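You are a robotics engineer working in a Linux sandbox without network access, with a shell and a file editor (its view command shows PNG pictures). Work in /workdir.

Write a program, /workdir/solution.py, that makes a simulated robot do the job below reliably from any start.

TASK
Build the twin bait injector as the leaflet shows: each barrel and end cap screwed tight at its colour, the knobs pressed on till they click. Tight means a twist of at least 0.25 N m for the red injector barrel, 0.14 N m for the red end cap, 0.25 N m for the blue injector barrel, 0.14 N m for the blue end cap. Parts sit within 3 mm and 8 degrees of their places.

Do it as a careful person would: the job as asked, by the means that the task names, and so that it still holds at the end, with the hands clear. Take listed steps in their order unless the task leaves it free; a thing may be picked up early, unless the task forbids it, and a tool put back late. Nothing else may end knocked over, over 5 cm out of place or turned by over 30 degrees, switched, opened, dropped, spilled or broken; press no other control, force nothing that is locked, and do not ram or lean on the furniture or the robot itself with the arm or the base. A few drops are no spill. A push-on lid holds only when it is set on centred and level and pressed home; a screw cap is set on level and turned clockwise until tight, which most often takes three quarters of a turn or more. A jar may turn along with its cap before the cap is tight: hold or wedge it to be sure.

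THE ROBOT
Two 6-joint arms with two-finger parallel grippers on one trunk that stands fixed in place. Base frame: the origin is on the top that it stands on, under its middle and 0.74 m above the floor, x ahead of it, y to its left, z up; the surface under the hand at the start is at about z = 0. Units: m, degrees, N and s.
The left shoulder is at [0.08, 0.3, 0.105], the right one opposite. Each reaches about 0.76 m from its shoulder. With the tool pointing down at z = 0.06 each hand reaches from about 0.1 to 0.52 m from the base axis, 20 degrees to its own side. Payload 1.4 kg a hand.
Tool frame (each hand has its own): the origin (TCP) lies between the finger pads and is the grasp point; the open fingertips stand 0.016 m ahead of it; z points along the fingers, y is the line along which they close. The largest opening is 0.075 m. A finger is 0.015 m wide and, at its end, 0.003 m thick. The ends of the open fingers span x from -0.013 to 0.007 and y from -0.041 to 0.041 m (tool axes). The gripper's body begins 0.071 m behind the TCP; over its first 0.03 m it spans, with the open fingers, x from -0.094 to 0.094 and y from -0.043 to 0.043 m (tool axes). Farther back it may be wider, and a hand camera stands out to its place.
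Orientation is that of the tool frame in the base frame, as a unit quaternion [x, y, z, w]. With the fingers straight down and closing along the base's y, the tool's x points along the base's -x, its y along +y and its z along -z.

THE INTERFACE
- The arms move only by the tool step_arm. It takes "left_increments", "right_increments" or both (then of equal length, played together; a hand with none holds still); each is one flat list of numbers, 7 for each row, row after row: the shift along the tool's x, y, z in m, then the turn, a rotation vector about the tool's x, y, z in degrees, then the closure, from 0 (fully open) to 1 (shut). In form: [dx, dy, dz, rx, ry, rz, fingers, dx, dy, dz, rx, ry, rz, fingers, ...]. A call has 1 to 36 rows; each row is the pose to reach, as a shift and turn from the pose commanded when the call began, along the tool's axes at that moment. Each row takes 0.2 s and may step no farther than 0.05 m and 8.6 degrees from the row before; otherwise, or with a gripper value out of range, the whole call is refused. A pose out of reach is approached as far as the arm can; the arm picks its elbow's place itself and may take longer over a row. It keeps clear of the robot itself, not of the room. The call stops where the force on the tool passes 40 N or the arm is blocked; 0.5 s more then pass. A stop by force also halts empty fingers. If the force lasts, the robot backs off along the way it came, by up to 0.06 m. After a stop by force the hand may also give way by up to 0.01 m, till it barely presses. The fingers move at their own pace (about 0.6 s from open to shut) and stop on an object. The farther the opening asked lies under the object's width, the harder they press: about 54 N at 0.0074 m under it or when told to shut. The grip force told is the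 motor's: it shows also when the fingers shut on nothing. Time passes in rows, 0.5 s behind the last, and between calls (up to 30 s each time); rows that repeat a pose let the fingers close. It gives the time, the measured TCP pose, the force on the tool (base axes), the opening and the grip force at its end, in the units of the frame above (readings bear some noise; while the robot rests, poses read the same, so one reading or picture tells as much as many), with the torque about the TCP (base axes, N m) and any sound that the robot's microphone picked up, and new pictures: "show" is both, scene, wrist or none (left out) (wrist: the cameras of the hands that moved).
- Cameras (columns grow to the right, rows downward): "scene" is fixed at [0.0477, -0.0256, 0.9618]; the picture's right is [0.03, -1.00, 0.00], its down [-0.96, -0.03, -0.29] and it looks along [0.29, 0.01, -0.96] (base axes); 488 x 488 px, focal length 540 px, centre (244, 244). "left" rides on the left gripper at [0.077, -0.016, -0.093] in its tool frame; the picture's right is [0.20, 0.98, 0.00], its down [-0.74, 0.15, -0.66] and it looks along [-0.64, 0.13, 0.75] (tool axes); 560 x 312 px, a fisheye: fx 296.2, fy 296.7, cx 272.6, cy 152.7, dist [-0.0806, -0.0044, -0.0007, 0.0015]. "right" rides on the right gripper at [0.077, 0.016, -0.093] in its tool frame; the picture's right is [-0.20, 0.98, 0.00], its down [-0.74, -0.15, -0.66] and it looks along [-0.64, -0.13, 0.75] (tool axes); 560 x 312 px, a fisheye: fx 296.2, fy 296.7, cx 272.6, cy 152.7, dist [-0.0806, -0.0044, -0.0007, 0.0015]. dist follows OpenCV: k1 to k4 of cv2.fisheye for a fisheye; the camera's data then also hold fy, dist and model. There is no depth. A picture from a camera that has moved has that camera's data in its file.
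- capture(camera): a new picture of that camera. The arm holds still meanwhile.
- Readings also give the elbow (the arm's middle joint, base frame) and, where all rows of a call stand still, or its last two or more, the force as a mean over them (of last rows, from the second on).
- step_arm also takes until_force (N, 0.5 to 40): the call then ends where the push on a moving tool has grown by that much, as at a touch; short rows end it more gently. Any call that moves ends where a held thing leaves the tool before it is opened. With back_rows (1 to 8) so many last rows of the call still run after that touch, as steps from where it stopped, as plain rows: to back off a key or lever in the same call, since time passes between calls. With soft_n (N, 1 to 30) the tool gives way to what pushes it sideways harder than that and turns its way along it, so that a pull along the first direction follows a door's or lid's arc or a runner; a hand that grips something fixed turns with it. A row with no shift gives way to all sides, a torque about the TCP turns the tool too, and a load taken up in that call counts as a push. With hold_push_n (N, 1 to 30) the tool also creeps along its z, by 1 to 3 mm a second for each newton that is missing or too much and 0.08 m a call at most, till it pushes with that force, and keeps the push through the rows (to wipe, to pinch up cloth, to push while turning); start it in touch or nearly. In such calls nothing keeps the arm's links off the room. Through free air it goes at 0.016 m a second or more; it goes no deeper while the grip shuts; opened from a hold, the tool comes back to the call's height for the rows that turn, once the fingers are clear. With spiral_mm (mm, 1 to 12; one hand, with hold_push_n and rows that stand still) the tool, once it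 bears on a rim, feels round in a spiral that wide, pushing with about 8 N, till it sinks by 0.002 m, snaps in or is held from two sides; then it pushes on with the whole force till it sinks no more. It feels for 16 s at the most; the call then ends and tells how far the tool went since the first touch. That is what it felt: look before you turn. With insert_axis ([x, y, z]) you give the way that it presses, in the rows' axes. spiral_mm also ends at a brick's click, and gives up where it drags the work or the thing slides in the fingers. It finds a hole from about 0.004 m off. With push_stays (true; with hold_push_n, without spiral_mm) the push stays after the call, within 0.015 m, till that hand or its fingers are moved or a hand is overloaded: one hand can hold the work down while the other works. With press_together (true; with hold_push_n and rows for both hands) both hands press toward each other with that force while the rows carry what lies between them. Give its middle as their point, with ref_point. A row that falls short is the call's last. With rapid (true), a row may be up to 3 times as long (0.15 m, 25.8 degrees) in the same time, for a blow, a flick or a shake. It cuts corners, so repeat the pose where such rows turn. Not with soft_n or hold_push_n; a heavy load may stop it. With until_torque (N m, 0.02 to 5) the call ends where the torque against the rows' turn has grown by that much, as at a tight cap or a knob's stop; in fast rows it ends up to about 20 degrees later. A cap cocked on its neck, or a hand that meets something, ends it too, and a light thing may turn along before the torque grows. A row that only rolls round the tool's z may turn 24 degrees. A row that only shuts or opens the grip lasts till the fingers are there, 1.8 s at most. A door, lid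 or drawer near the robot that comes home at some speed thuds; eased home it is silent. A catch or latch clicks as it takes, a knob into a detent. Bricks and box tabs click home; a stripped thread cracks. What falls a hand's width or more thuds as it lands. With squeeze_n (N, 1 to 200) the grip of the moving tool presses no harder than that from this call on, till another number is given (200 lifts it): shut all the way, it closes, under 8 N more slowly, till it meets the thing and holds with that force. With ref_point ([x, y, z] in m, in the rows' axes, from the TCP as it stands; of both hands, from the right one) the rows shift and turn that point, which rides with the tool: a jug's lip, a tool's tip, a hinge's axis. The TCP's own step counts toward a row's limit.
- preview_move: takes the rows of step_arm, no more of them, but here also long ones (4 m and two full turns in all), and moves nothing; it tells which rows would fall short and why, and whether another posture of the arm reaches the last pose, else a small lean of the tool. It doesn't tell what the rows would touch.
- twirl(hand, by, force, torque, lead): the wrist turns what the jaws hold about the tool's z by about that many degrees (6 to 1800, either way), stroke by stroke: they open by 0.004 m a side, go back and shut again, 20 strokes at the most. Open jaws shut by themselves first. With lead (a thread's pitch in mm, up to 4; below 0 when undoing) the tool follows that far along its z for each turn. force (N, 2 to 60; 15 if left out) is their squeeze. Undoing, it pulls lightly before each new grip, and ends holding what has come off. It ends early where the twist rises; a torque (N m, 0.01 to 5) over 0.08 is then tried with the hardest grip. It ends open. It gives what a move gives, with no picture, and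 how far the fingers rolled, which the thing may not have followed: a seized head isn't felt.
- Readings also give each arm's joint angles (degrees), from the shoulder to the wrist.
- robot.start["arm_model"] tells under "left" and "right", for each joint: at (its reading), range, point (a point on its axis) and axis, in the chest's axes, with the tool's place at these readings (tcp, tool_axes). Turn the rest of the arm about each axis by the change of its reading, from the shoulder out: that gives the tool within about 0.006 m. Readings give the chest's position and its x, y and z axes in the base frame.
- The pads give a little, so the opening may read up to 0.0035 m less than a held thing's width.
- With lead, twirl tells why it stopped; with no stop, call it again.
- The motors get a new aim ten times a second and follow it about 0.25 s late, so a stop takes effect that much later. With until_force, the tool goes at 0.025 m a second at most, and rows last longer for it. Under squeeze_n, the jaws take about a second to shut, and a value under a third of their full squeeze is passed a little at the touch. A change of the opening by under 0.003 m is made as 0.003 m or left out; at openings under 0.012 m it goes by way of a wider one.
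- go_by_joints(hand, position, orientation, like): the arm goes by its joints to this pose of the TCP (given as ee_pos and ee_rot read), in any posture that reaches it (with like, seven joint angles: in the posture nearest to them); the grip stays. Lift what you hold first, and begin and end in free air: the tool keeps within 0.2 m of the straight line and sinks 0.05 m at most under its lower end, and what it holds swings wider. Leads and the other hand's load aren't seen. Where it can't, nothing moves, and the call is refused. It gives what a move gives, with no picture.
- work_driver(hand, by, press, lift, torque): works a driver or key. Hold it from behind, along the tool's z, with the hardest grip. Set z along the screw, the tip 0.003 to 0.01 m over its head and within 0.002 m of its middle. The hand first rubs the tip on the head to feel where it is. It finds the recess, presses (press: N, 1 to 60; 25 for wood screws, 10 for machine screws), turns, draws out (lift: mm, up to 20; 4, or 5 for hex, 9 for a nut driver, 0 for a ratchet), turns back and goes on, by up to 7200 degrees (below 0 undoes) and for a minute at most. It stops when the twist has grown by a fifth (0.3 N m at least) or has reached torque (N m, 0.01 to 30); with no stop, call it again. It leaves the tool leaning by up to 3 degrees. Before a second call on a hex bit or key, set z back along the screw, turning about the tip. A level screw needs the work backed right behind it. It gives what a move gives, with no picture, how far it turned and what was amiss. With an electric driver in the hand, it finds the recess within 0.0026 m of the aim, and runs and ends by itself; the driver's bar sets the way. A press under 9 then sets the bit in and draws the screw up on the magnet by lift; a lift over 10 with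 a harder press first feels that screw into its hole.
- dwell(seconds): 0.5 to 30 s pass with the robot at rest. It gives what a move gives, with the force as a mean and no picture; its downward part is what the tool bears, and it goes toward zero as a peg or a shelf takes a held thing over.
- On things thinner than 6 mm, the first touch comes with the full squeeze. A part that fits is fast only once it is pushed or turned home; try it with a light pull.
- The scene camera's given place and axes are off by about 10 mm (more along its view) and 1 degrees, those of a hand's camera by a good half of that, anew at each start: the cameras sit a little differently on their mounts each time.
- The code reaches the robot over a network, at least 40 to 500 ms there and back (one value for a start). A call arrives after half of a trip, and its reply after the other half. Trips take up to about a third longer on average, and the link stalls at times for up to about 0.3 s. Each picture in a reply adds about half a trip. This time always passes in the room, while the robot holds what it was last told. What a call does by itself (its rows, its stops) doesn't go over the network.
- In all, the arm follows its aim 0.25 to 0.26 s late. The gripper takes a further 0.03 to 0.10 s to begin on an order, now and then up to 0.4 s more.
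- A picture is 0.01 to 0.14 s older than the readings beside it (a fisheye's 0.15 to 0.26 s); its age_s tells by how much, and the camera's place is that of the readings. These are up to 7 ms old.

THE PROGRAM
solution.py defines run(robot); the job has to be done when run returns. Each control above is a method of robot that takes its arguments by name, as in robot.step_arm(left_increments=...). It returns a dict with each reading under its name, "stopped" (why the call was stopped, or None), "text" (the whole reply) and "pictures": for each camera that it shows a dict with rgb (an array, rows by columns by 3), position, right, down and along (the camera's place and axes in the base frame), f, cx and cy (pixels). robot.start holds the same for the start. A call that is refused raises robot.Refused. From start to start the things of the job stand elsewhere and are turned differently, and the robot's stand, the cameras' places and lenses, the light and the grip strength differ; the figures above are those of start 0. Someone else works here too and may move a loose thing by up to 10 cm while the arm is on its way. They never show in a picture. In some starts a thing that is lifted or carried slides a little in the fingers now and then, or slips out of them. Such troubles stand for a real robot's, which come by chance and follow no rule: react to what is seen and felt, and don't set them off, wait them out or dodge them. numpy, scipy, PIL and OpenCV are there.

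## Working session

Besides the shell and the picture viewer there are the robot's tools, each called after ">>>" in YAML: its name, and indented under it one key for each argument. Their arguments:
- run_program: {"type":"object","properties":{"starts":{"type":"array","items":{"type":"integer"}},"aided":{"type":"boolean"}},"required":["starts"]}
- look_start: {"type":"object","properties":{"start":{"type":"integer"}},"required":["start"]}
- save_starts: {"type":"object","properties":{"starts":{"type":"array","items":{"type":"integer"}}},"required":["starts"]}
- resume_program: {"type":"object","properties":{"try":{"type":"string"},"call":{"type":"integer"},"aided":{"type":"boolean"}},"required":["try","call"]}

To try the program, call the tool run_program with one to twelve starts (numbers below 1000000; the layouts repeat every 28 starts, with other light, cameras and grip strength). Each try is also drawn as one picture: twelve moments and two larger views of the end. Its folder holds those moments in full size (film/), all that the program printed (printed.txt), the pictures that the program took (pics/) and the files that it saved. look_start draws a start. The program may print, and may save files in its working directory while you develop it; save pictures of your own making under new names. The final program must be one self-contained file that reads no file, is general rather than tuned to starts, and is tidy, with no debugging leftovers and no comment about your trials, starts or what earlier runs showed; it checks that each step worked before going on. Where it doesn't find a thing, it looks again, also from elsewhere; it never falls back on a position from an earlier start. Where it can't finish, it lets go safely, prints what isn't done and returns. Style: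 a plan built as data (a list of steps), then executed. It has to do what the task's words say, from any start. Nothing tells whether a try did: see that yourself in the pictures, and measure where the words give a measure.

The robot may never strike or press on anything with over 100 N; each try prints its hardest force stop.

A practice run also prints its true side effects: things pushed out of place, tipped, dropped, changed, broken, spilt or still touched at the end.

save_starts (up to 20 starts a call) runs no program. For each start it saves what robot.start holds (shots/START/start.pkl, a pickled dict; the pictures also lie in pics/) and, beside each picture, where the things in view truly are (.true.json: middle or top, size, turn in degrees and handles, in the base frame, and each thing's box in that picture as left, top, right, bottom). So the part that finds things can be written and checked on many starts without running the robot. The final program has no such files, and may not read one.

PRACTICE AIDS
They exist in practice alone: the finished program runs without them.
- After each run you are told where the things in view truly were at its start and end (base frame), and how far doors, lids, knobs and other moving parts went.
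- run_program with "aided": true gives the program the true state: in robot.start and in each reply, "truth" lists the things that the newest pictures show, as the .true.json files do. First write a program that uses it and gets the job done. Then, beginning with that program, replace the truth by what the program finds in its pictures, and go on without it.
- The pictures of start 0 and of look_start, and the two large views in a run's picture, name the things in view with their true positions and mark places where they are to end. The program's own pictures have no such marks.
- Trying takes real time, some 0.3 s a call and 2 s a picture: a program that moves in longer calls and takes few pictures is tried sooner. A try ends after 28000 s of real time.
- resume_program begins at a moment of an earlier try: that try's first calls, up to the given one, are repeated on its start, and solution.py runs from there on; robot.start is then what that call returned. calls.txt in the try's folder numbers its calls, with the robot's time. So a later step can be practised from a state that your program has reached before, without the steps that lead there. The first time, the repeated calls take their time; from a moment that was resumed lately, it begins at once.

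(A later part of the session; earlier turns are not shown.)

```bash
cd /workdir; cat src/b_shapes.py src/h_parts.py
```

```text
# ---------------------------------------------------------------- shapes


def circle(radius, z, x=0.0, y=0.0):
    count = 48 if radius > 10 else 32 if radius > 4 else 16
    angle = np.arange(count) * 2 * np.pi / count
    radius = radius / np.sqrt(np.cos(np.pi / count))
    return np.stack([x + radius * np.cos(angle), y + radius * np.sin(angle), np.full(count, float(z))], 1)


def rectangle(x0, x1, y0, y1, z):
    return np.array([[x0, y0, z], [x1, y0, z], [x1, y1, z], [x0, y1, z]], float)


def box(x0, x1, y0, y1, z0, z1):
    return np.vstack([rectangle(x0, x1, y0, y1, z0), rectangle(x0, x1, y0, y1, z1)])


def lathe(*profile, x=0.0, y=0.0):
    """A convex body of revolution from (radius, height) pairs."""
    widest = max(radius for radius, _ in profile)
    return np.vstack([circle(widest, z) * [radius / widest, radius / widest, 1] for radius, z in profile]) + [x, y, 0]


def cylinder(radius, z0, z1, x=0.0, y=0.0):
    return lathe((radius, z0), (radius, z1), x=x, y=y)


def along(a, b, spacing):
    count = max(1, round(norm(b - a) / spacing))
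    return a + (b - a) * ((np.arange(count) + 0.5) / count)[:, None]


class Shape:
    """Convex solids, and the edges by which a camera knows them.

    Loops are further edges on a top (+1) or bottom (-1) face, such as the rim of a hole or a
    painted patch, each with the colour that it encloses if that is a dependable one.
    """

    def __init__(self, solids, colour=None, loops=(), edged=None, spacing=3.0):
        self.solids, self.colour = solids, colour
        self.corners = np.vstack(solids)
        self.centre = (self.corners.min(0) + self.corners.max(0)) / 2
        self.radius = norm(self.corners - self.centre).max()
        hulls = [ConvexHull(solid) for solid in solids]
        planes = [np.unique(hull.equations.round(5), axis=0) for hull in hulls]
        self.planes = np.vstack(planes)
        self.triangles = np.vstack([hull.points[hull.simplices] for hull in hulls])
        self.first_plane = np.cumsum([0] + [len(p) for p in planes[:-1]])
        edges = []
        for hull in hulls[:edged]:
            for face, others in enumerate(hull.neighbors):
                for corner, other in enumerate(others):
                    one, two = hull.equations[face, :3], hull.equations[other, :3]
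                    if other > face and one @ two < 0.9999:
                        a, b = hull.points[np.delete(hull.simplices[face], corner)]
                        edges.append((a, b, one, two, one + two, one @ two < 0.9, ""))
        for loop, facing, inside in loops:
            for a, b in zip(loop, np.roll(loop, -1, 0)):
                edges.append((a, b, facing * UP, facing * UP, np.cross(b - a, UP), True, inside))
        samples = [(point, unit(b - a), one, two, unit(out), sharp, inside)
                   for a, b, one, two, out, sharp, inside in edges for point in along(a, b, spacing)]
        if samples:
            self.points, self.tangents, self.one, self.two, self.outward, self.sharp, self.inside = (
                np.array(column) for column in zip(*samples))

    def distance(self, points):
        """No more than the distance of the points from the shape; below zero inside it."""
        heights = points @ self.planes[:, :3].T + self.planes[:, 3]
        return np.maximum.reduceat(heights, self.first_plane, axis=-1).min(-1)

    def hides(self, points, eye, grow=0.0, start=0.0):
        """Whether the lines from the points to the eye pass through the shape."""
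        height = points @ self.planes[:, :3].T + self.planes[:, 3] - grow
        slope = (eye - points) @ self.planes[:, :3].T
        crossing = -height / np.where(np.abs(slope) < 1e-9, 1e-9, slope)
        enter = np.maximum.reduceat(np.where(slope < -1e-9, crossing, -np.inf), self.first_plane, axis=1)
        leave = np.minimum.reduceat(np.where(slope < -1e-9, np.inf, crossing), self.first_plane, axis=1)
        return (np.maximum(enter, start) < np.minimum(leave, 1)).any(1)


BOSS_X, BOSS_TOP, BODY_TOP, BOARD_TOP, INSERT_TOP = 34.25, 48.0, 33.2, 12.0, 57.0

BLOCK = Shape(
    [box(-80, 80, -49.9, 49.9, 0, 9.6), box(-58.5, 58.5, -24.25, 24.25, 0, BODY_TOP), box(-6, 6, -44, 0, 14, 27),
     cylinder(12, 30, BOSS_TOP, x=-BOSS_X), cylinder(12, 30, BOSS_TOP, x=BOSS_X)],
    "grey",
    [(rectangle(-80, 80, -49.9, 49.9, 9.6), 1, "off table"), (rectangle(-58.5, 58.5, -24.25, 24.25, BODY_TOP), 1, ""),
     (rectangle(-57.8, -27.85, -46.3, -30.4, 10.7), 1, "red patch"),
     (rectangle(27.85, 57.8, -46.3, -30.4, 10.7), 1, "blue patch"),
     (circle(6.15, BOSS_TOP, x=-BOSS_X), 1, ""), (circle(6.15, BOSS_TOP, x=BOSS_X), 1, "")],
    edged=0, spacing=4.0)


def board_shape(side):
    """A parts board with its pegs, sockets and rests."""
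    inner, outer = 38 * side, -38 * side
    fittings = [(17, 19, inner, 88), (9, 24, inner, -35), (3, 18, inner, 26),
                (11.5, 24, outer, 88), (16, 18, outer, 26), (15, 21, outer, -35), (11.6, 22.5, outer, -35)]
    return Shape([box(-75, 75, -117.5, 117.5, 0, BOARD_TOP), box(-45, 45, -100, -84, 0, 20)]
                 + [cylinder(radius, 0, top, x, y) for radius, top, x, y in fittings], "off table",
                 [(rectangle(-75, 75, -117.5, 117.5, BOARD_TOP), 1, "off table")], edged=0, spacing=6.0)


SLAB = Shape([box(-75, 75, -117.5, 117.5, 0, BOARD_TOP)], edged=0)


def sockets_shape(side):
    return Shape([cylinder(17, 12, 19, 38 * side, 88), cylinder(9, 12, 24, 38 * side, -35)], "black", edged=0)


BLOCK_MARKS = [Shape([box(-6, 6, -44, -24, 14, 27)], "brass", edged=0),
               Shape([box(-58, -28, -46, -30, 9, 11)], "red", edged=0), Shape([box(28, 58, -46, -30, 9, 11)], "blue", edged=0)]
SOCKETS = {name: sockets_shape(side) for name, side in SIDES.items()}
CARD = np.array([(0, 210, 0), (0, -210, 0), (150, -210, 280), (150, 210, 280)], float)
LEAFLET = Shape([np.vstack([CARD, CARD[:2] + [205, 0, 0]])], "off table", [(CARD, 1, "off table")], edged=0, spacing=10.0)
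MAST = Shape([cylinder(60, 0, 600), box(-20, 120, 240, 360, 0, 150), box(-20, 120, -360, -240, 0, 150)], edged=0)


def barrel_shape(colour):
    return Shape([cylinder(16.35, 0, 85), cylinder(19.2, 29.6, 41.7)], colour,
                 [(circle(13, 85), 1, ""), (circle(14.6, 0), -1, "")])


def cap_shape(colour):
    return Shape([cylinder(20.8, 0.4, 16)], colour, [(circle(6.5, 16), 1, ""), (circle(17.5, 0.4), -1, "")])


INSERT = Shape([cylinder(8.9, 11, 18.9), lathe((3.9, 0), (4.9, 1.1), (4.9, 12))], "brass",
               [(circle(2.25, 19), 1, "")], spacing=2.0)
RING = Shape([cylinder(18, 0.4, 4)], "orange", [(circle(12.9, 4), 1, ""), (circle(12.9, 0.4), -1, "")])
ROD = Shape([cylinder(12.5, 0, 12), cylinder(5.9, 11, 91.8), cylinder(2.95, 91, 109.5)], "pale")
KNOB = Shape([lathe((7, 0), (12, 5), (12, 17), (8, 21))], "black", [(circle(4, 0), -1, "")], spacing=2.0)
BRACE = Shape([np.vstack([cylinder(22, 0, 8, x=x) for x in (-34, 34)])], "dark",
              [(circle(17.15, z, x=x), facing, "") for x in (-34, 34) for z, facing in ((8, 1), (0, -1))])
LINK = Shape([box(-46, 46, -9.9, 9.9, 0, 8)], "pale",
             [(circle(3.8, z, x=x), facing, "") for x in (-34, 34) for z, facing in ((8, 1), (0, -1))])

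# The finger on the tool's +y side with the jaws shut: its outline as the camera sees it, and its two halves.
FINGER_OUTLINE = np.array([(-53.2, 2.75, -38.2), (-25.65, 0.7, -8), (-5.14, -0.02, 14.87), (5.71, 0.28, 15.61),
                           (6.45, 2.83, 15.89), (6.71, 7.62, -12.11), (6.75, 23.4, -50)])
FINGER_TIP = np.array([(-5.2, 0, 15.5), (6.4, 0, 15.9), (-5.2, 2.9, 15.5), (6.5, 2.9, 15.9),
                       (-29.5, 0.7, -12), (6.7, 0.3, -12), (-29.5, 7.6, -12), (6.7, 7.6, -12)])
FINGER_ROOT = np.vstack([FINGER_TIP[4:], [(-60, 3.3, -45.7), (-60, 22, -45.7), (6.8, 23.4, -50),
                                          (-93, 4, -62), (-93, 27, -62), (-93, 4, -72), (-93, 27, -72),
                                          (6.8, 3, -72), (6.8, 27, -72)]])
FINGERS = {side: Shape([FINGER_TIP * [1, side, 1], FINGER_ROOT * [1, side, 1]], edged=0) for side in (1, -1)}


def fingers_at(tool, opening):
    return [(shape, tool @ shift(y=side * opening / 2)) for side, shape in FINGERS.items()]


def gripper_body(side):
    """The gripper without its fingers, with its camera and that camera's stalk, a little oversize."""
    return [box(-96, 9, -47, 47, -103, -69), cylinder(34, -200, -100, x=-44),
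            box(68, 108, -18 * side - 20, -18 * side + 20, -127, -86),
            np.vstack([box(-15, -10, -14, 14, -150, -118), box(75, 80, -18 * side - 10, -18 * side + 10, -125, -100)])]


def thinned(points, spacing):
    return points[np.unique((points / spacing).round(), axis=0, return_index=True)[1]]


def skin(solids, spacing):
    """Points on the surfaces of convex solids."""
    points = []
    for solid in solids:
        hull = ConvexHull(solid)
        points += [solid[hull.vertices]]
        for a, b, c in solid[hull.simplices]:
            count = int(np.ceil(2 * max(norm(b - a), norm(c - a), norm(c - b)) / spacing))
            u, v = np.indices((count + 1, count + 1)).reshape(2, -1, 1) / count
            points.append((a + u * (b - a) + v * (c - a))[(u + v)[:, 0] <= 1])
    return thinned(np.vstack(points), spacing)


FINGER_SKIN = np.vstack([FINGER_TIP, skin([FINGER_TIP], 3.5), FINGER_ROOT, skin([FINGER_ROOT], 9)])
BODY_SKIN = {side: skin(gripper_body(side), 13) for side in (1, -1)}
BODIES = {side: Shape(gripper_body(side), edged=0) for side in (1, -1)}
KEEP_OUT = {1: Shape([box(-70, 70, -70, 70, 0, 264)], edged=0), 2: Shape([box(-40, 300, -70, 70, -20, 110)], edged=0),
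            6: Shape([box(-120, 130, -72, 72, -280, -60), box(-50, 50, -60, 60, -60, 20)], edged=0)}
LINK_SKINS = {2: skin([box(20, 245, -36, 36, 20, 96)], 30), 3: skin([box(-42, 80, -42, 42, -112, 36)], 25)}


# ---------------------------------------------------------------- the parts


class Kind:
    """What parts of one sort share: their shape, and how they are best handled."""

    def __init__(self, name, shape, lying=None, round=True, symmetric=False):
        self.name, self.shape, self.round, self.symmetric = name, shape, round, symmetric
        self.rests = np.array([0, 180] + ([lying] if lying else []))
        self.skin = skin(shape.solids, 4.0)
        self.height = shape.corners[:, 2].max()
        core = thinned((shape.points - 0.9 * shape.outward)[norm(shape.one - shape.two) > 0], shape.radius / 3)
        self.core = core[shape.distance(core) > -2]
        self.rim = thinned(shape.corners, 5.0)

    def flipped(self, pose):
        return pose @ shift(z=self.height) @ rx(180)

    def tidy(self, pose):
        """The same pose with a round part's y axis level, and a symmetric part's top up."""
        if self.symmetric and pose[2, 2] < 0:
            pose = self.flipped(pose)
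        if self.round:
            pose = shift(*pose[:3, 3]) @ rz(heading(pose[:3, 2])) @ ry(angle_between(pose[:3, 2], UP))
        return pose

    def levelled(self, pose):
        """The pose made exactly upright or upside down, if it nearly is."""
        if abs(pose[2, 2]) < 0.997:
            return pose
        return about(apply(pose, self.shape.centre), turning(pose[:3, 2], np.sign(pose[2, 2]) * UP)) @ pose

    def motion(self, before, after):
        """The least motion that takes the part from one pose to another that it looks the same in."""
        spin = turning(before[:3, 2], after[:3, 2]) if self.round else after @ inv(before)
        middles = [apply(pose, self.shape.centre) for pose in (before, after)]
        return frame(spin[:3, :3], middles[1]) @ shift(*-middles[0])


KINDS = {
    "insert": Kind("insert", INSERT, 68), "ring": Kind("ring", RING, symmetric=True), "rod": Kind("rod", ROD, 94),
    "knob": Kind("knob", KNOB, 90), "brace": Kind("brace", BRACE, round=False, symmetric=True),
    "link": Kind("link", LINK, round=False, symmetric=True),
    **{f"{colour} barrel": Kind("barrel", barrel_shape(colour), 94) for colour in ("red", "blue")},
    **{f"{colour} cap": Kind("cap", cap_shape(colour)) for colour in ("red", "blue")}}


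def shots_of(point, shots, most):
    """The shots that show a point best."""
    showing = [shot for shot in shots if sample(shot.mask, shot.pixels(point)[None])[0] > 0.5]
    return sorted(showing, key=lambda shot: norm(shot.camera[:3, 3] - point))[:most]


def coverage(kind, poses, shots):
    """How much of the part, at each of the poses, falls on its colour; what is hidden counts half."""
    points, total = apply(poses, kind.core).astype(np.float32), 0.0
    for shot in shots:
        uv = shot.pixels(points)
        total = total + np.mean(sample(shot.mask, uv) * (sample(shot.layer(kind.shape.colour), uv) - 0.5), -1)
    return 0.5 + total / len(shots)


def spill(kind, pose, shots):
    """How much of the rim just outside the part has its colour too."""
    coloured = area = 0.0
    for shot in shots:
        inside = shot.silhouette([(kind.shape, pose)])
        rim = (cv2.dilate(inside, np.ones((9, 9))) - cv2.dilate(inside, np.ones((3, 3)))) * shot.mask
        coloured, area = coloured + np.sum(rim * shot.layer(kind.shape.colour)), area + rim.sum()
    return coloured / (area + 1)


def hole_votes(kind, pose, shots, end, around):
    """Votes for a small hole in the top (end 1) or the bottom (end -1), and none in the other end."""
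    for height, facing in ((0, -1), (kind.height, 1)):
        for shot in shots:
            if facing * pose[:3, 2] @ unit(shot.camera[:3, 3] - pose[:3, 3]) > 0.35:
                middle, face = (np.median(sample(shot.rgb, shot.pixels(apply(pose, circle(r, height)))), 0) for r in (1.2, around))
                yield end * facing * (2 * ramp(norm(middle - face) / norm(face), 0.15, 0.45) - 1)


def collar_votes(kind, pose, shots):
    """Votes for a barrel's collar being nearer to its bottom than to its top."""
    for shot in shots:
        across = unit(np.cross(UP, apply(inv(pose), shot.camera[:3, 3])))
        for side in (17.9, -17.9):
            uv = shot.pixels(apply(pose, side * across + np.array([[31, 33, 35], [54, 52, 50]])[..., None] * UP))
            lower, upper = sample(shot.layer(kind.shape.colour), uv).mean(1)
            yield (lower - upper) * sample(shot.mask, uv).min()


def right_way_up(kind, pose, shots):
    """The evidence, from -1 to 1, that the part's ends are not the other way round."""
    if kind.name == "barrel":
        return np.clip(sum(collar_votes(kind, pose, shots)), -1, 1)
    holes = {"knob": (-1, 5.6), "cap": (1, 12)}
    return np.clip(sum(hole_votes(kind, pose, shots, *holes[kind.name])), -1, 1) if kind.name in holes else 0.0


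def gap_below(kind, poses, ground):
    points = apply(poses, kind.rim)
    return np.min(points[..., 2] - ground.height(points), -1)


def guess_poses(kind, place, shots, ground):
    """Resting poses near a place in which the part covers its colour best, the likeliest first."""
    random, centre, size = np.random.default_rng(0), kind.shape.centre, kind.shape.radius
    if kind.round:
        turns = [ry(0), ry(180)] * 2 + [rz(yaw + tilt) @ ry(tilt) for yaw in range(0, 360, 60) for tilt in (50, 80, 100)]
    else:
        turns = [rz(yaw) @ rx(roll) for yaw in range(0, 180, 20) for roll in (0, 90)]
    poses = shift(*place) @ np.array(turns)
    poses[:, 2, 3] -= gap_below(kind, poses @ shift(*-centre), ground)
    for scale in np.geomspace(1, 0.08, 14):
        steps = random.normal(size=(len(poses), 9, 6)) * scale * [*[3 + size / 5] * 3, 12, 12, 12]
        steps[:, 0], steps[:, 1:5, 3:], steps[:2, :, 3:] = 0, 0, 0
        tries = poses[:, None] @ twist(steps)
        tries[:, 3:7, 2, 3] -= gap_below(kind, tries[:, 3:7] @ shift(*-centre), ground)
        scores = coverage(kind, tries @ shift(*-centre), shots)
        scores -= 0.01 * np.maximum(np.abs(gap_below(kind, tries @ shift(*-centre), ground)) - 1.5, 0)
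        poses, best = tries[np.arange(len(tries)), scores.argmax(1)], scores.max(1)
    return [(best[k], poses[k] @ shift(*-centre)) for k in np.argsort(-best)]


def identify(kind, place, shots, others, ground):
    """The poses that a part near a place may have, each with its merit, the best first."""
    guesses, starts, axis = guess_poses(kind, place, shots, ground), [], 2 if kind.round else 0
    for score, pose in sorted(guesses, key=lambda guess: abs(guess[1][2, 2]) < 0.9999):
        if score > guesses[0][0] - 0.06 and all(abs(pose[:3, axis] @ other[:3, axis]) < 0.92 for other in starts):
            starts.append(pose)
    fits = [fit_pose(kind.shape, pose, shots, others, (3, 3, 3, 15, 15, 15), (5, 4, 3, 2, 1.5)) for pose in starts]
    if not kind.symmetric:
        fits += [fit_pose(kind.shape, kind.flipped(pose), shots, others, (3, 3, 3, 12, 12, 12), (4, 3, 2, 1.5))
                 for pose, _ in sorted(fits, key=lambda fit: -fit[1])[:5]]
    merits = [share / 2 + coverage(kind, pose, shots) - 0.5 - spill(kind, pose, shots) / 4
              - 0.01 * max(abs(gap_below(kind, pose, ground)) - 2, 0) + 0.08 * right_way_up(kind, pose, shots)
              - 0.05 * ramp(np.abs(angle_between(pose[:3, 2], UP) - kind.rests).min(), 4, 12) for pose, share in fits]
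    return [(merits[k], kind.tidy(fits[k][0])) for k in np.argsort(merits)[::-1]]


def seek_part(kind, shots, others, ground, allowed):
    """The best fit of a part at the places that have most of its colour."""
    blur = kind.shape.radius / 2.5 / CELL
    tint = allowed * np.max([cv2.GaussianBlur(floor_map(shots, kind.shape.colour, z), (0, 0), blur) for z in (10, 22, 33)], 0)
    best, least = (0.0, None), max(0.4 * tint.max(), 0.08)
    for _ in range(4):
        if tint.max() < least or best[0] > 0.6:
            break
        place = np.append(GRID[np.unravel_index(tint.argmax(), tint.shape)], 18)
        tint[norm(GRID - place[:2]) < kind.shape.radius + 8] = 0
        showing = shots_of(place, shots, 4)
        if showing:
            best = max(best, identify(kind, place, showing, others, ground)[0], key=lambda fit: fit[0])
    return best


class Part:
    """One part of the injector: where it lies, its seat in the block's frame, and the parts that it goes onto."""

    def __init__(self, name, kind, side, seat, home=None, guides=()):
        self.name, self.kind, self.side, self.seat, self.home = name, KINDS[kind], side, seat, home
        self.guides = guides
        self.pose = self.fitted = None

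    @property
    def centre(self):
        return apply(self.pose, self.kind.shape.centre)


def parts_list():
    parts = []
    for colour, side in (("red", "left"), ("blue", "right")):
        x, inner = -BOSS_X * SIDES[side], 38 * SIDES[side]
        parts += [Part(f"{colour} barrel", f"{colour} barrel", side, shift(x, 0, 37)),
                  Part(f"{colour} cap", f"{colour} cap", side, shift(x, 0, 111), guides=[f"rod at {colour}"]),
                  Part(f"ring at {colour}", "ring", side, shift(x, 0, BODY_TOP), shift(-inner, -35, 21)),
                  Part(f"rod at {colour}", "rod", side, shift(x, 0, 56), shift(inner, 88, BOARD_TOP), [f"{colour} barrel"])]
    parts += [Part("brace", "brace", "left", shift(z=79), shift(0, -92, 20), ["red barrel", "blue barrel"]),
              Part("link", "link", "right", shift(z=148), shift(0, -92, 20), ["rod at red", "rod at blue"])]
    for colour, side in (("red", "left"), ("blue", "right")):
        x = -BOSS_X * SIDES[side]
        parts += [Part(f"insert at {colour}", "insert", side, shift(x, 0, 37.8)),
                  Part(f"knob at {colour}", "knob", side, shift(x, 0, 156), guides=[f"rod at {colour}"])]
    return {part.name: part for part in parts}
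```

```bash
cd /workdir; cat src/j_grips.py src/i_bench.py
```

```text
# ---------------------------------------------------------------- choosing grips

PAD = ConvexHull([(-5.2, 15.5), (6.5, 15.8), (6.7, -60), (-70, -60)]).equations
PAD_POINTS = [(0.5, 6), (0.5, 11), (-4, 9), (3, 12)]
RING_WALL, RING_ASIDE = 6.6, 14.7
HAND_CORNERS = {side: np.vstack([solid[ConvexHull(solid).vertices][::1 if len(solid) < 30 else 6] for solid in gripper_body(side)])
                for side in (1, -1)}


class Handling:
    """How parts of a kind are gripped and fitted.

    Bands are the (radius, from, to) of the stretches that the fingers can press on. The part is
    clear of everything at `entry` above its seat, passes its tightest fit at `gate`, where it has
    `play` to each side, and is let go at `drop`, held with the tool at most `tilt` off its axis.
    """

    def __init__(self, bands, squeeze, entry, gate, play, tilt, drop=0.0, slack=0, step=2.0):
        self.bands, self.squeeze, self.entry, self.gate, self.play = bands, squeeze, entry, gate, play
        self.tilt, self.drop, self.slack, self.step = tilt, drop, slack, step


HANDLING = {
    "insert": Handling([(8.9, 11, 19), (4.9, 1, 11)], 15, entry=11, gate=11, play=1.2, tilt=45, drop=3, slack=5),
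    "ring": Handling([], 200, entry=25, gate=25, play=0.8, tilt=0, drop=25),
    "barrel": Handling([(19.2, 29.6, 41.7), (16.35, 0, 29.6), (16.35, 41.7, 85)], 30, entry=19, gate=11, play=1.2, tilt=0, step=6.0),
    "brace": Handling([(22, 0, 8)], 25, entry=43, gate=43, play=0.7, tilt=20),
    "rod": Handling([(12.5, 0, 12), (5.9, 12, 92)], 25, entry=66, gate=66, play=0.6, tilt=40, step=8.0),
    "cap": Handling([(20.8, 0.4, 16)], 20, entry=54, gate=24, play=0.7, tilt=30, slack=20),
    "link": Handling([(9.9, 0, 8)], 25, entry=18, gate=18, play=0.7, tilt=30),
    "knob": Handling([(12, 5, 17)], 30, entry=10, gate=10, play=0.6, tilt=35, slack=12)}


def inside_pad(points):
    """How far points in the tool's frame lie within the outline of a finger."""
    return -np.max(points[..., [0, 2]] @ PAD[:, :2].T + PAD[:, 2], -1)


def wall_grips(on_peg):
    """A ring stays round only if it is taken by its wall.

    On its peg there is next to no wall for the inner finger, so the outer one leans down to meet it.
    """
    lean, depths = (15, [1.8]) if on_peg else (0, [1.0, 2.0, 3.0])
    side, depth = (grid.ravel() for grid in np.meshgrid([-1, 1], depths))
    tools = shift(0.5, side * RING_ASIDE, 4 - depth) @ DOWN @ rx(side * lean) @ shift(z=-15.7)
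    return inv(tools), np.full(len(side), RING_WALL), 0.0 * side, 1.5 + depth / 2


def grip_options(kind):
    """The sound ways to hold a part: its poses in the tool's frame, the widths, the tilts and the merits."""
    handling, options = HANDLING[kind.name], []
    tilts = np.arange(-50, 51, 5) if kind.symmetric else np.arange(-175, 181, 5)
    longest = min(max(high - low for _, low, high in handling.bands), 22)
    for radius, low, high in handling.bands:
        heights = np.arange(low + 0.25, high, 0.5)
        wider = [[x * np.sqrt(r * r - radius * radius), 0, z] for r, z0, z1 in handling.bands if r > radius
                 for x in np.linspace(-1, 1, 7) for z in (z0, z1)]
        for x, z in PAD_POINTS:
            for height in np.arange(high + 2, low - 2.1, -handling.step):
                grips = shift(x, 0, z) @ ry(180 + tilts) @ shift(z=-height)
                line = apply(grips, heights[:, None] * UP)
                contact = 0.5 * np.sum((inside_pad(line) > 1) & (line[..., 2] > -10), 1)
                sound = (contact >= min(4, 0.7 * (high - low))) & (apply(grips, kind.rim)[..., 2].min(1) > -58)
                if wider:
                    sound &= inside_pad(apply(grips, wider)).max(1) < -2
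                merits = (3 * np.minimum(contact / longest, 1) - abs(height - kind.shape.centre[2]) / 60
                          - norm(np.array([x - 0.5, z - 8])) / 8)
                options.append((grips[sound], np.full(sound.sum(), 2 * radius), tilts[sound], merits[sound]))
    return [np.concatenate(column) for column in zip(*options)]


class Station:
    """A pose in which an arm is to take or leave a part, coming from `rise` above it.

    The part may have any spin that looks the same, and may be left `slack` degrees askew to settle
    by itself. At a seat the camera should be able to watch it from a good angle.
    """

    def __init__(self, arm, kind, pose, obstacles, rise=25, slack=0, watch=False):
        self.arm, self.kind, self.pose, self.obstacles = arm, kind, pose, obstacles
        self.rise, self.slack, self.watch = rise, slack, watch
        spin, askew = np.meshgrid(np.arange(0, 360, 10 if kind.round else 180), np.unique([-slack, 0, slack]))
        self.poses = pose @ rz(spin.ravel()) @ ry(askew.ravel())
        self.poses[:, 2, 3] += apply(pose, kind.rim)[:, 2].min() - apply(self.poses, kind.rim)[..., 2].min(1)
        self.losses = 1.5 * (askew.ravel() != 0)

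    def moved_to(self, pose):
        return Station(self.arm, self.kind, pose, self.obstacles, self.rise, self.slack, self.watch)

    def promise(self, grips, widths):
        """For each grip and each spin of the part, the merit of the arm's posture; minus infinity for none."""
        tools = self.poses @ inv(grips)[:, None]
        merits = np.full(tools.shape[:2], -np.inf)
        grip, spin = np.nonzero(tools[..., 2, 2] < -0.45)
        tips = apply(tools[grip, spin], HAND_CORNERS[self.arm.side])
        free = np.all(tips[..., 2] > self.obstacles.height(tips) + 3, 1)
        grip, spin = grip[free], spin[free]
        for side in (1, -1):
            tips = apply(tools[grip, spin] @ shift(y=side * (widths[grip] / 2 + 1.5)), FINGER_TIP * [1, 0, 1])
            free = np.all(tips[..., 2] > self.obstacles.height(tips) + 1, 1)
            grip, spin = grip[free], spin[free]
        tools = tools[grip, spin]
        q = self.arm.joints(np.stack([tools, shift(z=self.rise) @ tools]))
        room = np.minimum(joint_room(q), q[..., 2] - 28).min(0)
        merit = -np.maximum(12 - room, 0) / 5 - (1 + tools[:, 2, 2]) * 3 - np.abs(q[0, :, 5]) / 200 - self.losses[spin]
        if self.watch:
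            slant = angle_between(apply(tools, MOUNTS[self.arm.name][:3, 3]) - self.pose[:3, 3], UP)
            merit -= np.maximum(np.abs(slant - 45) - 12, 0) / 6
        merits[grip, spin] = np.where(room > 3, merit, -np.inf)
        return merits

    def best(self, grip, width, promise, headroom=1.8):
        """The merit, the part's pose and the jaws' opening of the best way to be here with this grip."""
        best = (-np.inf, None, None)
        spins = np.argsort(-promise)[:np.sum(np.isfinite(promise))]
        for gap, loss in ((4, 0.0),) if self.kind.name == "ring" else ((8, 0.0), (5, 0.6), (3, 2.0)):
            spins = spins[promise[spins] - loss > best[0]]
            if len(spins):
                q, opening = self.arm.joints(self.poses[spins] @ inv(grip)), min(width + 2 * gap, OPEN)
                room = self.arm.room(q, hand_cloud(self.arm.side, opening), self.obstacles, headroom)
                merits = promise[spins] - loss - np.interp(room, [0, 1, 2, 4, 7, 11], [1e3, 5, 2.5, 1, 0.3, 0])
                if merits.max() > max(best[0], -100):
                    best = merits.max(), self.poses[spins[merits.argmax()]], opening
        return best


class Transfer:
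    """A way for an arm to carry a part: the grip, where and how far open it is taken, and where it goes."""

    def __init__(self, merit=-np.inf, arm=None, grip=None, width=None, start=None, opening=None, sink=None):
        self.merit, self.arm, self.grip, self.width = merit, arm, grip, width
        self.start, self.opening, self.sink = start, opening, sink


def best_transfer(grips, widths, merits, from_here, source, sink, best):
    """The better of `best` and the best transfer from the source to the sink."""
    kept = merits + from_here.max(1) > best.merit
    grips, widths, merits, from_here = grips[kept], widths[kept], merits[kept], from_here[kept]
    to_there = sink.promise(grips, widths)
    bounds = merits + from_here.max(1) + to_there.max(1)
    for k in np.argsort(-bounds)[:120]:
        if bounds[k] <= best.merit + 0.25:
            break
        taking, start, opening = source.best(grips[k], widths[k], from_here[k])
        if merits[k] + taking + to_there[k].max() > best.merit:
            merit = merits[k] + taking + sink.best(grips[k], widths[k], to_there[k])[0]
            if merit > best.merit:
                best = Transfer(merit, source.arm, grips[k], widths[k], start, opening, sink)
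    return best


def free_spots(arm, obstacles, count):
    """Places on the bare table that have room around them and are handy for the arm."""
    room = cv2.distanceTransform((obstacles.height(GRID) < 1).astype(np.uint8), cv2.DIST_L2, 5) * CELL
    away = GRID - [60, 300 * arm.side]
    merit = np.minimum(room, 75) / 15 - np.abs(norm(away) - 300) / 60 - np.maximum(np.abs(heading(away)) - 45, 0) / 20
    merit[(room < 35) | (GRID[..., 0] < 140) | (np.abs(GRID[..., 1]) > 520) | (GRID[..., 1] * arm.side < 0)] = -np.inf
    spots = []
    while len(spots) < count and np.isfinite(merit.max()):
        spots.append(GRID[np.unravel_index(merit.argmax(), merit.shape)])
        merit[norm(GRID - spots[-1]) < 90] = -np.inf
    return spots


def resting(kind, spot, way, tilt):
    """The pose of a part just above a spot on the table."""
    pose = shift(*spot) @ rz(way) @ ry(tilt) @ shift(*-kind.shape.centre)
    return shift(z=0.5 - apply(pose, kind.shape.corners)[:, 2].min()) @ pose


def seat_station(arm, part, seat, obstacles):
    handling = HANDLING[part.kind.name]
    return Station(arm, part.kind, shift(z=handling.drop) @ seat, obstacles, handling.entry - handling.drop + 10, watch=True)


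def plan_transfer(bench, part):
    """The next move of a part: to its seat if a grip serves for that, else to a better pose on the table.

    A part that is upside down is first laid on its side; one on its side is stood up.
    """
    kind, obstacles, best = part.kind, bench.obstacles(part), Transfer()
    if kind.name == "ring":
        home = bench.calibration.landmark(f"{part.side} board") @ part.home
        on_peg = norm(part.pose[:3, 3] - home[:3, 3]) < 4 and part.pose[2, 2] > 0.99
        if on_peg:
            part.pose = shift(*part.pose[:2, 3], home[2, 3])
    grips, widths, tilts, merits = wall_grips(on_peg) if kind.name == "ring" else grip_options(kind)
    sources = [Station(arm, kind, part.pose, obstacles) for arm in bench.arms_for(part.centre)]
    sources = [(source, source.promise(grips, widths) - 1.5 * rank) for rank, source in enumerate(sources)]
    fitting = np.where(np.abs(tilts) <= HANDLING[kind.name].tilt, merits - np.abs(tilts) / 25, -np.inf)
    for source, from_here in sources:
        sink = seat_station(source.arm, part, bench.block @ part.seat, obstacles)
        best = best_transfer(grips, widths, fitting, from_here, source, sink, best)
    for tilt, loss in ((0, 5), (90, 12))[:1 if kind.symmetric else 2]:
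        ways = range(0, 360, 45) if tilt else (0,) if kind.round else (0, 60, 120)
        for source, from_here in sources if best.merit < 2 - loss else ():
            for pose in (resting(kind, spot, way, tilt) for spot in free_spots(source.arm, obstacles, 3) for way in ways):
                sink = Station(source.arm, kind, pose, obstacles, slack=15 if tilt else HANDLING[kind.name].slack)
                steep = np.abs(np.abs(tilts) - 50) < 6
                onward = np.max(Station(source.arm, kind, pose, obstacles).promise(grips[steep], widths[steep])) + 1 if tilt else 0
                best = best_transfer(grips, widths, merits + onward - loss, from_here, source, sink, best)
    if best.arm is None:
        raise NoWay(f"no grip was found for the {part.name}")
    return best


# ---------------------------------------------------------------- what is known of the bench

PARK = np.array([20, 0, 85, 60, 0, 0.0])
SURVEY = np.array([[40, 5, 88, 70, -35, 110], [30, -25, 110, 85, -35, 110], [15, -10, 100, 70, -35, 110],
                   [-8, 5, 88, 85, -20, 45], [-22, 5, 88, 85, -20, 45], [-30, -10, 100, 85, 0, 0],
                   [-30, 5, 88, 85, 35, -110], [-10, 5, 88, 85, 35, -110], [5, -18, 105, 85, 35, -110],
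                   [10, -10, 100, 85, 0, 0]], float)
LEANS = [(0, 0)] + [(lean, way) for lean in (20, 40) for way in range(0, 360, 45)]
VIEW_TURNS = np.array([rz(way) @ ry(lean) @ rz(roll) @ DOWN for lean, way in LEANS for roll in range(0, 360, 15)])


def mirrored(q, side):
    return q * [side, 1, 1, 1, side, side]


class Bench:
    """The arms, and what their cameras have shown of the things on the table."""

    def __init__(self, robot):
        self.calibration = Calibration()
        self.arms = {name: Arm(robot, name, self.calibration) for name in SIDES}
        self.arms["left"].mate, self.arms["right"].mate = self.arms["right"], self.arms["left"]
        self.parts = parts_list()
        self.fixed, self.clutter = [(MAST, np.eye(4))], np.zeros(EXTENT, np.float32)
        self.overview = []

    @property
    def block(self):
        return self.calibration.landmark("block")

    def loose(self, *but):
        return [(part.kind.shape, part.pose) for part in self.parts.values() if part.pose is not None and part not in but]

    def things(self, *but):
        landmarks = [(LANDMARKS[name], self.calibration.landmark(name)) for name in sorted(self.calibration.known)
                     if name not in but]
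        return self.fixed + landmarks + self.loose(*but)

    def obstacles(self, *but, beside=None):
        things = self.things(*but, *(arm.held for arm in self.arms.values()))
        return Obstacles(things + (beside.keep_out() if beside else []), self.clutter)

    def ground(self):
        """What loose parts can rest on."""
        slabs = [(SLAB, self.calibration.landmark(f"{name} board")) for name in SIDES]
        return Obstacles(slabs + [(BLOCK, self.block)], 0 * self.clutter, widened=False)

    def wake(self):
        """Raises the hands and learns how each camera sits, from the fingers seen against the wall."""
        for arm in self.arms.values():
            arm.follow(arm.paced([arm.q, arm.q - [0, 10, 0, 0, 0, 0], np.array([arm.q[0], *PARK[1:]])]), rest=0)
            arm.aim = mirrored(PARK, arm.side)
            arm.retrack()
            for swing in (0, -12, 12, -25):
                arm.follow(arm.paced([arm.q, mirrored(PARK + [swing, 0, 0, 0, 0, 0], arm.side)]))
                if self.calibration.fit_fingers(arm.picture()) > 0.6:
                    break

    def sweep(self, arm):
        shots = []
        for q in mirrored(SURVEY, arm.side):
            arm.follow(arm.paced([arm.q, q]))
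            shots.append(arm.picture())
        arm.follow(arm.paced([arm.q, mirrored(PARK, arm.side)]), rest=0)
        if arm.gains is None:
            casts = [cast for cast in map(table_cast, (shot.rgb for shot in shots)) if cast is not None]
            arm.gains = np.median(casts, 0) if casts else np.ones(3)
            for shot in shots:
                shot.rgb *= arm.gains
        for shot in shots:
            shot.settle(*self.calibration.place(shot, self.calibration.state))
        return shots

    def find_landmarks(self, names, shots):
        """Finds these landmarks anew; a place whose edges do not fit is passed over for the next best."""
        calibration, others = self.calibration, self.fixed + self.loose()
        for shot in shots:
            shot.ignore()
        allowed = {name: Obstacles(self.fixed, 0 * self.clutter).height(GRID, 16) == 0 for name in names}
        state, covariance = calibration.state.copy(), calibration.covariance.copy()
        for _ in range(4):
            calibration.state, calibration.covariance = state.copy(), covariance.copy()
            for name in names:
                found = (seek_block(shots, allowed[name]) if name == "block"
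                         else seek_board(shots, allowed[name], SIDES[name.split()[0]]))
                calibration.set_landmark(name, *found[1:], (12, 12, 5))
            shares = calibration.update(shots, others)
            doubtful = [name for name in names if sum(shares.get((shot, name), 0) > 0.6 for shot in shots) < 2]
            if not doubtful:
                return
            for name in doubtful:
                allowed[name] &= norm(GRID - calibration.landmark(name)[:2, 3]) > 30
        calibration.state, calibration.covariance = state, covariance
        calibration.known -= set(names)
        raise Failure(f"the {doubtful[0]} was not found")

    def survey(self):
        """Looks over the whole table and finds the landmarks."""
        self.overview = [shot for arm in self.arms.values() for shot in self.sweep(arm)]
        self.understand(self.overview)

    def resurvey(self):
        for arm in self.arms.values():
            self.park(arm)
        self.overview = [shot for arm in self.arms.values() for shot in self.sweep(arm)]
        self.calibration.update(self.overview, self.loose())

    def understand(self, shots):
        self.find_landmarks(["left board", "right board"], shots)
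        self.fixed = [(MAST, np.eye(4)), (LEAFLET, seek_leaflet(shots))]
        self.find_landmarks(["block"], shots)
        for part in sorted(self.parts.values(), key=lambda part: part.home is None):
            if part.home is not None:
                part.pose = self.calibration.landmark(f"{part.side} board") @ part.home
            if not self.confirm(part, shots):
                self.seek(part, shots)
        for kind in ("insert", "knob"):
            left, right = (self.parts[f"{kind} at {colour}"] for colour in ("red", "blue"))
            lefts = [0 if part.pose is None else part.pose[1, 3] for part in (left, right)]
            if lefts[0] < lefts[1]:
                left.pose, right.pose = right.pose, left.pose
        for shot in shots:
            shot.ignore()
        self.clutter = seek_clutter(shots, self.things())

    def lookalikes(self, part):
        """What else has the part's colour, and the leaflet, which has them all."""
        family = {"black": "dark", "grey": "pale"}
        things = self.things(part) + [(mark, self.block) for mark in BLOCK_MARKS]
        things += [(shape, self.calibration.landmark(f"{name} board")) for name, shape in SOCKETS.items()]
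        wanted = family.get(part.kind.shape.colour, part.kind.shape.colour)
        return self.fixed + [(shape, pose) for shape, pose in things if family.get(shape.colour, shape.colour) == wanted]

    def confirm(self, part, shots, sigma=(2, 2, 1, 1, 1, 2), reaches=(3, 3, 2, 1.5)):
        """Whether the shots show the part about where it is thought to be; its pose is refined if so."""
        if part.pose is None:
            return False
        for shot in shots:
            shot.ignore()
        shots = shots_of(part.centre, shots, 5) if len(shots) > 1 else shots
        pose, share = fit_pose(part.kind.shape, part.pose, shots, self.things(part), sigma, reaches)
        part.score = share
        if share > 0.4:
            part.pose = pose
        return share > 0.4

    def seek(self, part, shots, wrong=()):
        """Searches the shots for a part; its pose is None if it is not found."""
        for shot in shots:
            shot.ignore(self.lookalikes(part))
        allowed = (GRID[..., 0] > 90) & (GRID[..., 0] < 660) & (np.abs(GRID[..., 1]) < 620)
        for place in wrong:
            allowed &= norm(GRID - place[:2]) > 10
        score, pose = seek_part(part.kind, shots, self.things(part), self.ground(), allowed)
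        part.score = score
        part.pose = pose if score > 0.25 else None
        return part.pose is not None

    def look(self, arm):
        shot = arm.picture()
        if arm.held:
            arm.held.pose = arm.tool @ arm.grip
        shot.shares = self.calibration.update([shot], self.loose() + arm.mate.hand())
        log("  look", {name: round(float(share), 2) for (_, name), share in shot.shares.items()}, self.calibration.state[self.calibration.index["block"]])
        for part in self.parts.values():
            if part.fitted is not None:
                part.pose = self.block @ part.fitted
        if arm.held:
            arm.held.pose = shot.tool @ arm.grip
        shot.ignore()
        return shot

    def arms_for(self, point):
        """The arms that may work at a point, the nearer one first."""
        return sorted((arm for arm in self.arms.values() if point[1] * arm.side > -170), key=lambda arm: -point[1] * arm.side)

    def park(self, arm):
        goal = mirrored(PARK, arm.side)
        if np.abs(arm.aim - goal).max() > 3:
            arm.travel(goal, self.obstacles(beside=arm.mate), rest=0)

    def use(self, arm):
        """Gets the other arm out of this one's way."""
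        self.park(arm.mate)
        return arm

    def inspect(self, part):
        """Looks at a part from several sides until its pose is beyond doubt; gives the shots."""
        kind, shots, place = part.kind, [], part.centre
        arm = self.use(self.arms_for(place)[0])
        for slant in (50, 50, 20, 55, 40):
            shots.append(self.view(arm, place, 120 + kind.shape.radius, shots, [part], slant))
            shots[-1].ignore(self.lookalikes(part))
            if len(shots) > 1:
                fits = identify(kind, place, shots[-4:], self.things(part), self.ground())
                merit, pose = fits[0]
                rival = max([other for other, odd in fits if angle_between(odd[:3, 2], pose[:3, 2]) > 25], default=0)
                log("inspect", part.name, len(shots), merit, rival, pose[:3, 3], angle_between(pose[:3, 2], UP), heading(pose[:3, 2]))
                if merit > 0.62 - 0.03 * len(shots) and merit - rival > 0.21 - 0.035 * len(shots):
                    part.pose = kind.levelled(pose)
                    return shots
                if merit < 0.25:
                    break
                place = apply(pose, kind.shape.centre)
        part.pose = None
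        return shots

    def locate(self, part):
        """Makes sure of where a part lies, and searches for it if it is not where it was."""
        shots, wrong = [], []
        for _ in range(5):
            if part.pose is None and not (shots and self.seek(part, shots, wrong)):
                self.resurvey()
                shots = []
                if not self.seek(part, self.overview, wrong[1:]):
                    continue
            wrong.append(part.centre)
            shots = self.inspect(part)
            if part.pose is not None:
                return
        raise Failure(f"the {part.name} was not found")

    def view(self, arm, point, distance, earlier=(), but=(), slant=40):
        """Takes a picture of a point from about this distance, and from another side than earlier shots."""
        mount, obstacles = self.calibration.mount(arm.name)[:3, 3], self.obstacles(beside=arm.mate)
        ray = unit([0, 0, 60] - mount)
        distances = np.repeat(distance * np.array([1, 1.2, 1.5, 1.9]), len(VIEW_TURNS))
        tools = np.tile(VIEW_TURNS, (4, 1, 1))
        tools[:, :3, 3] = point - np.einsum("nij,nj->ni", tools[:, :3, :3], mount + ray * distances[:, None])
        q, sights = arm.joints(tools), -tools[:, :3, :3] @ ray
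        merit = -distances / 30 - np.abs(q - arm.q).max(1) / 60 - np.abs(angle_between(sights, UP) - slant) / 12
        if earlier:
            merit += np.min([np.minimum(angle_between(sights, shot.camera[:3, 3] - point), 65) for shot in earlier], 0) / 10
        if arm.mate.held:
            merit -= 6 * np.abs(sights @ arm.mate.tool[:3, 1]) ** 2
        order = np.flatnonzero(joint_room(q) > 4)
        order = order[np.argsort(-merit[order])]
        spots = point + 6 * np.vstack([np.eye(3), -np.eye(3)[:2]])
        screens = [(shape, inv(pose)) for shape, pose in self.things(*but) + arm.mate.hand()]
        for batch in np.array_split(order, len(order) // 40 + 1):
            for k in batch[arm.room(q[batch], arm.cloud(), obstacles, 12) >= 11] if len(batch) else ():
                eye = apply(tools[k], mount)
                if not any(shape.hides(apply(back, spots), apply(back, eye), start=0.06).sum() > 1 for shape, back in screens):
                    try:
                        arm.travel(q[k], obstacles)
                    except NoWay:
                        continue
                    return self.look(arm)
        raise Failure("no free view")
```

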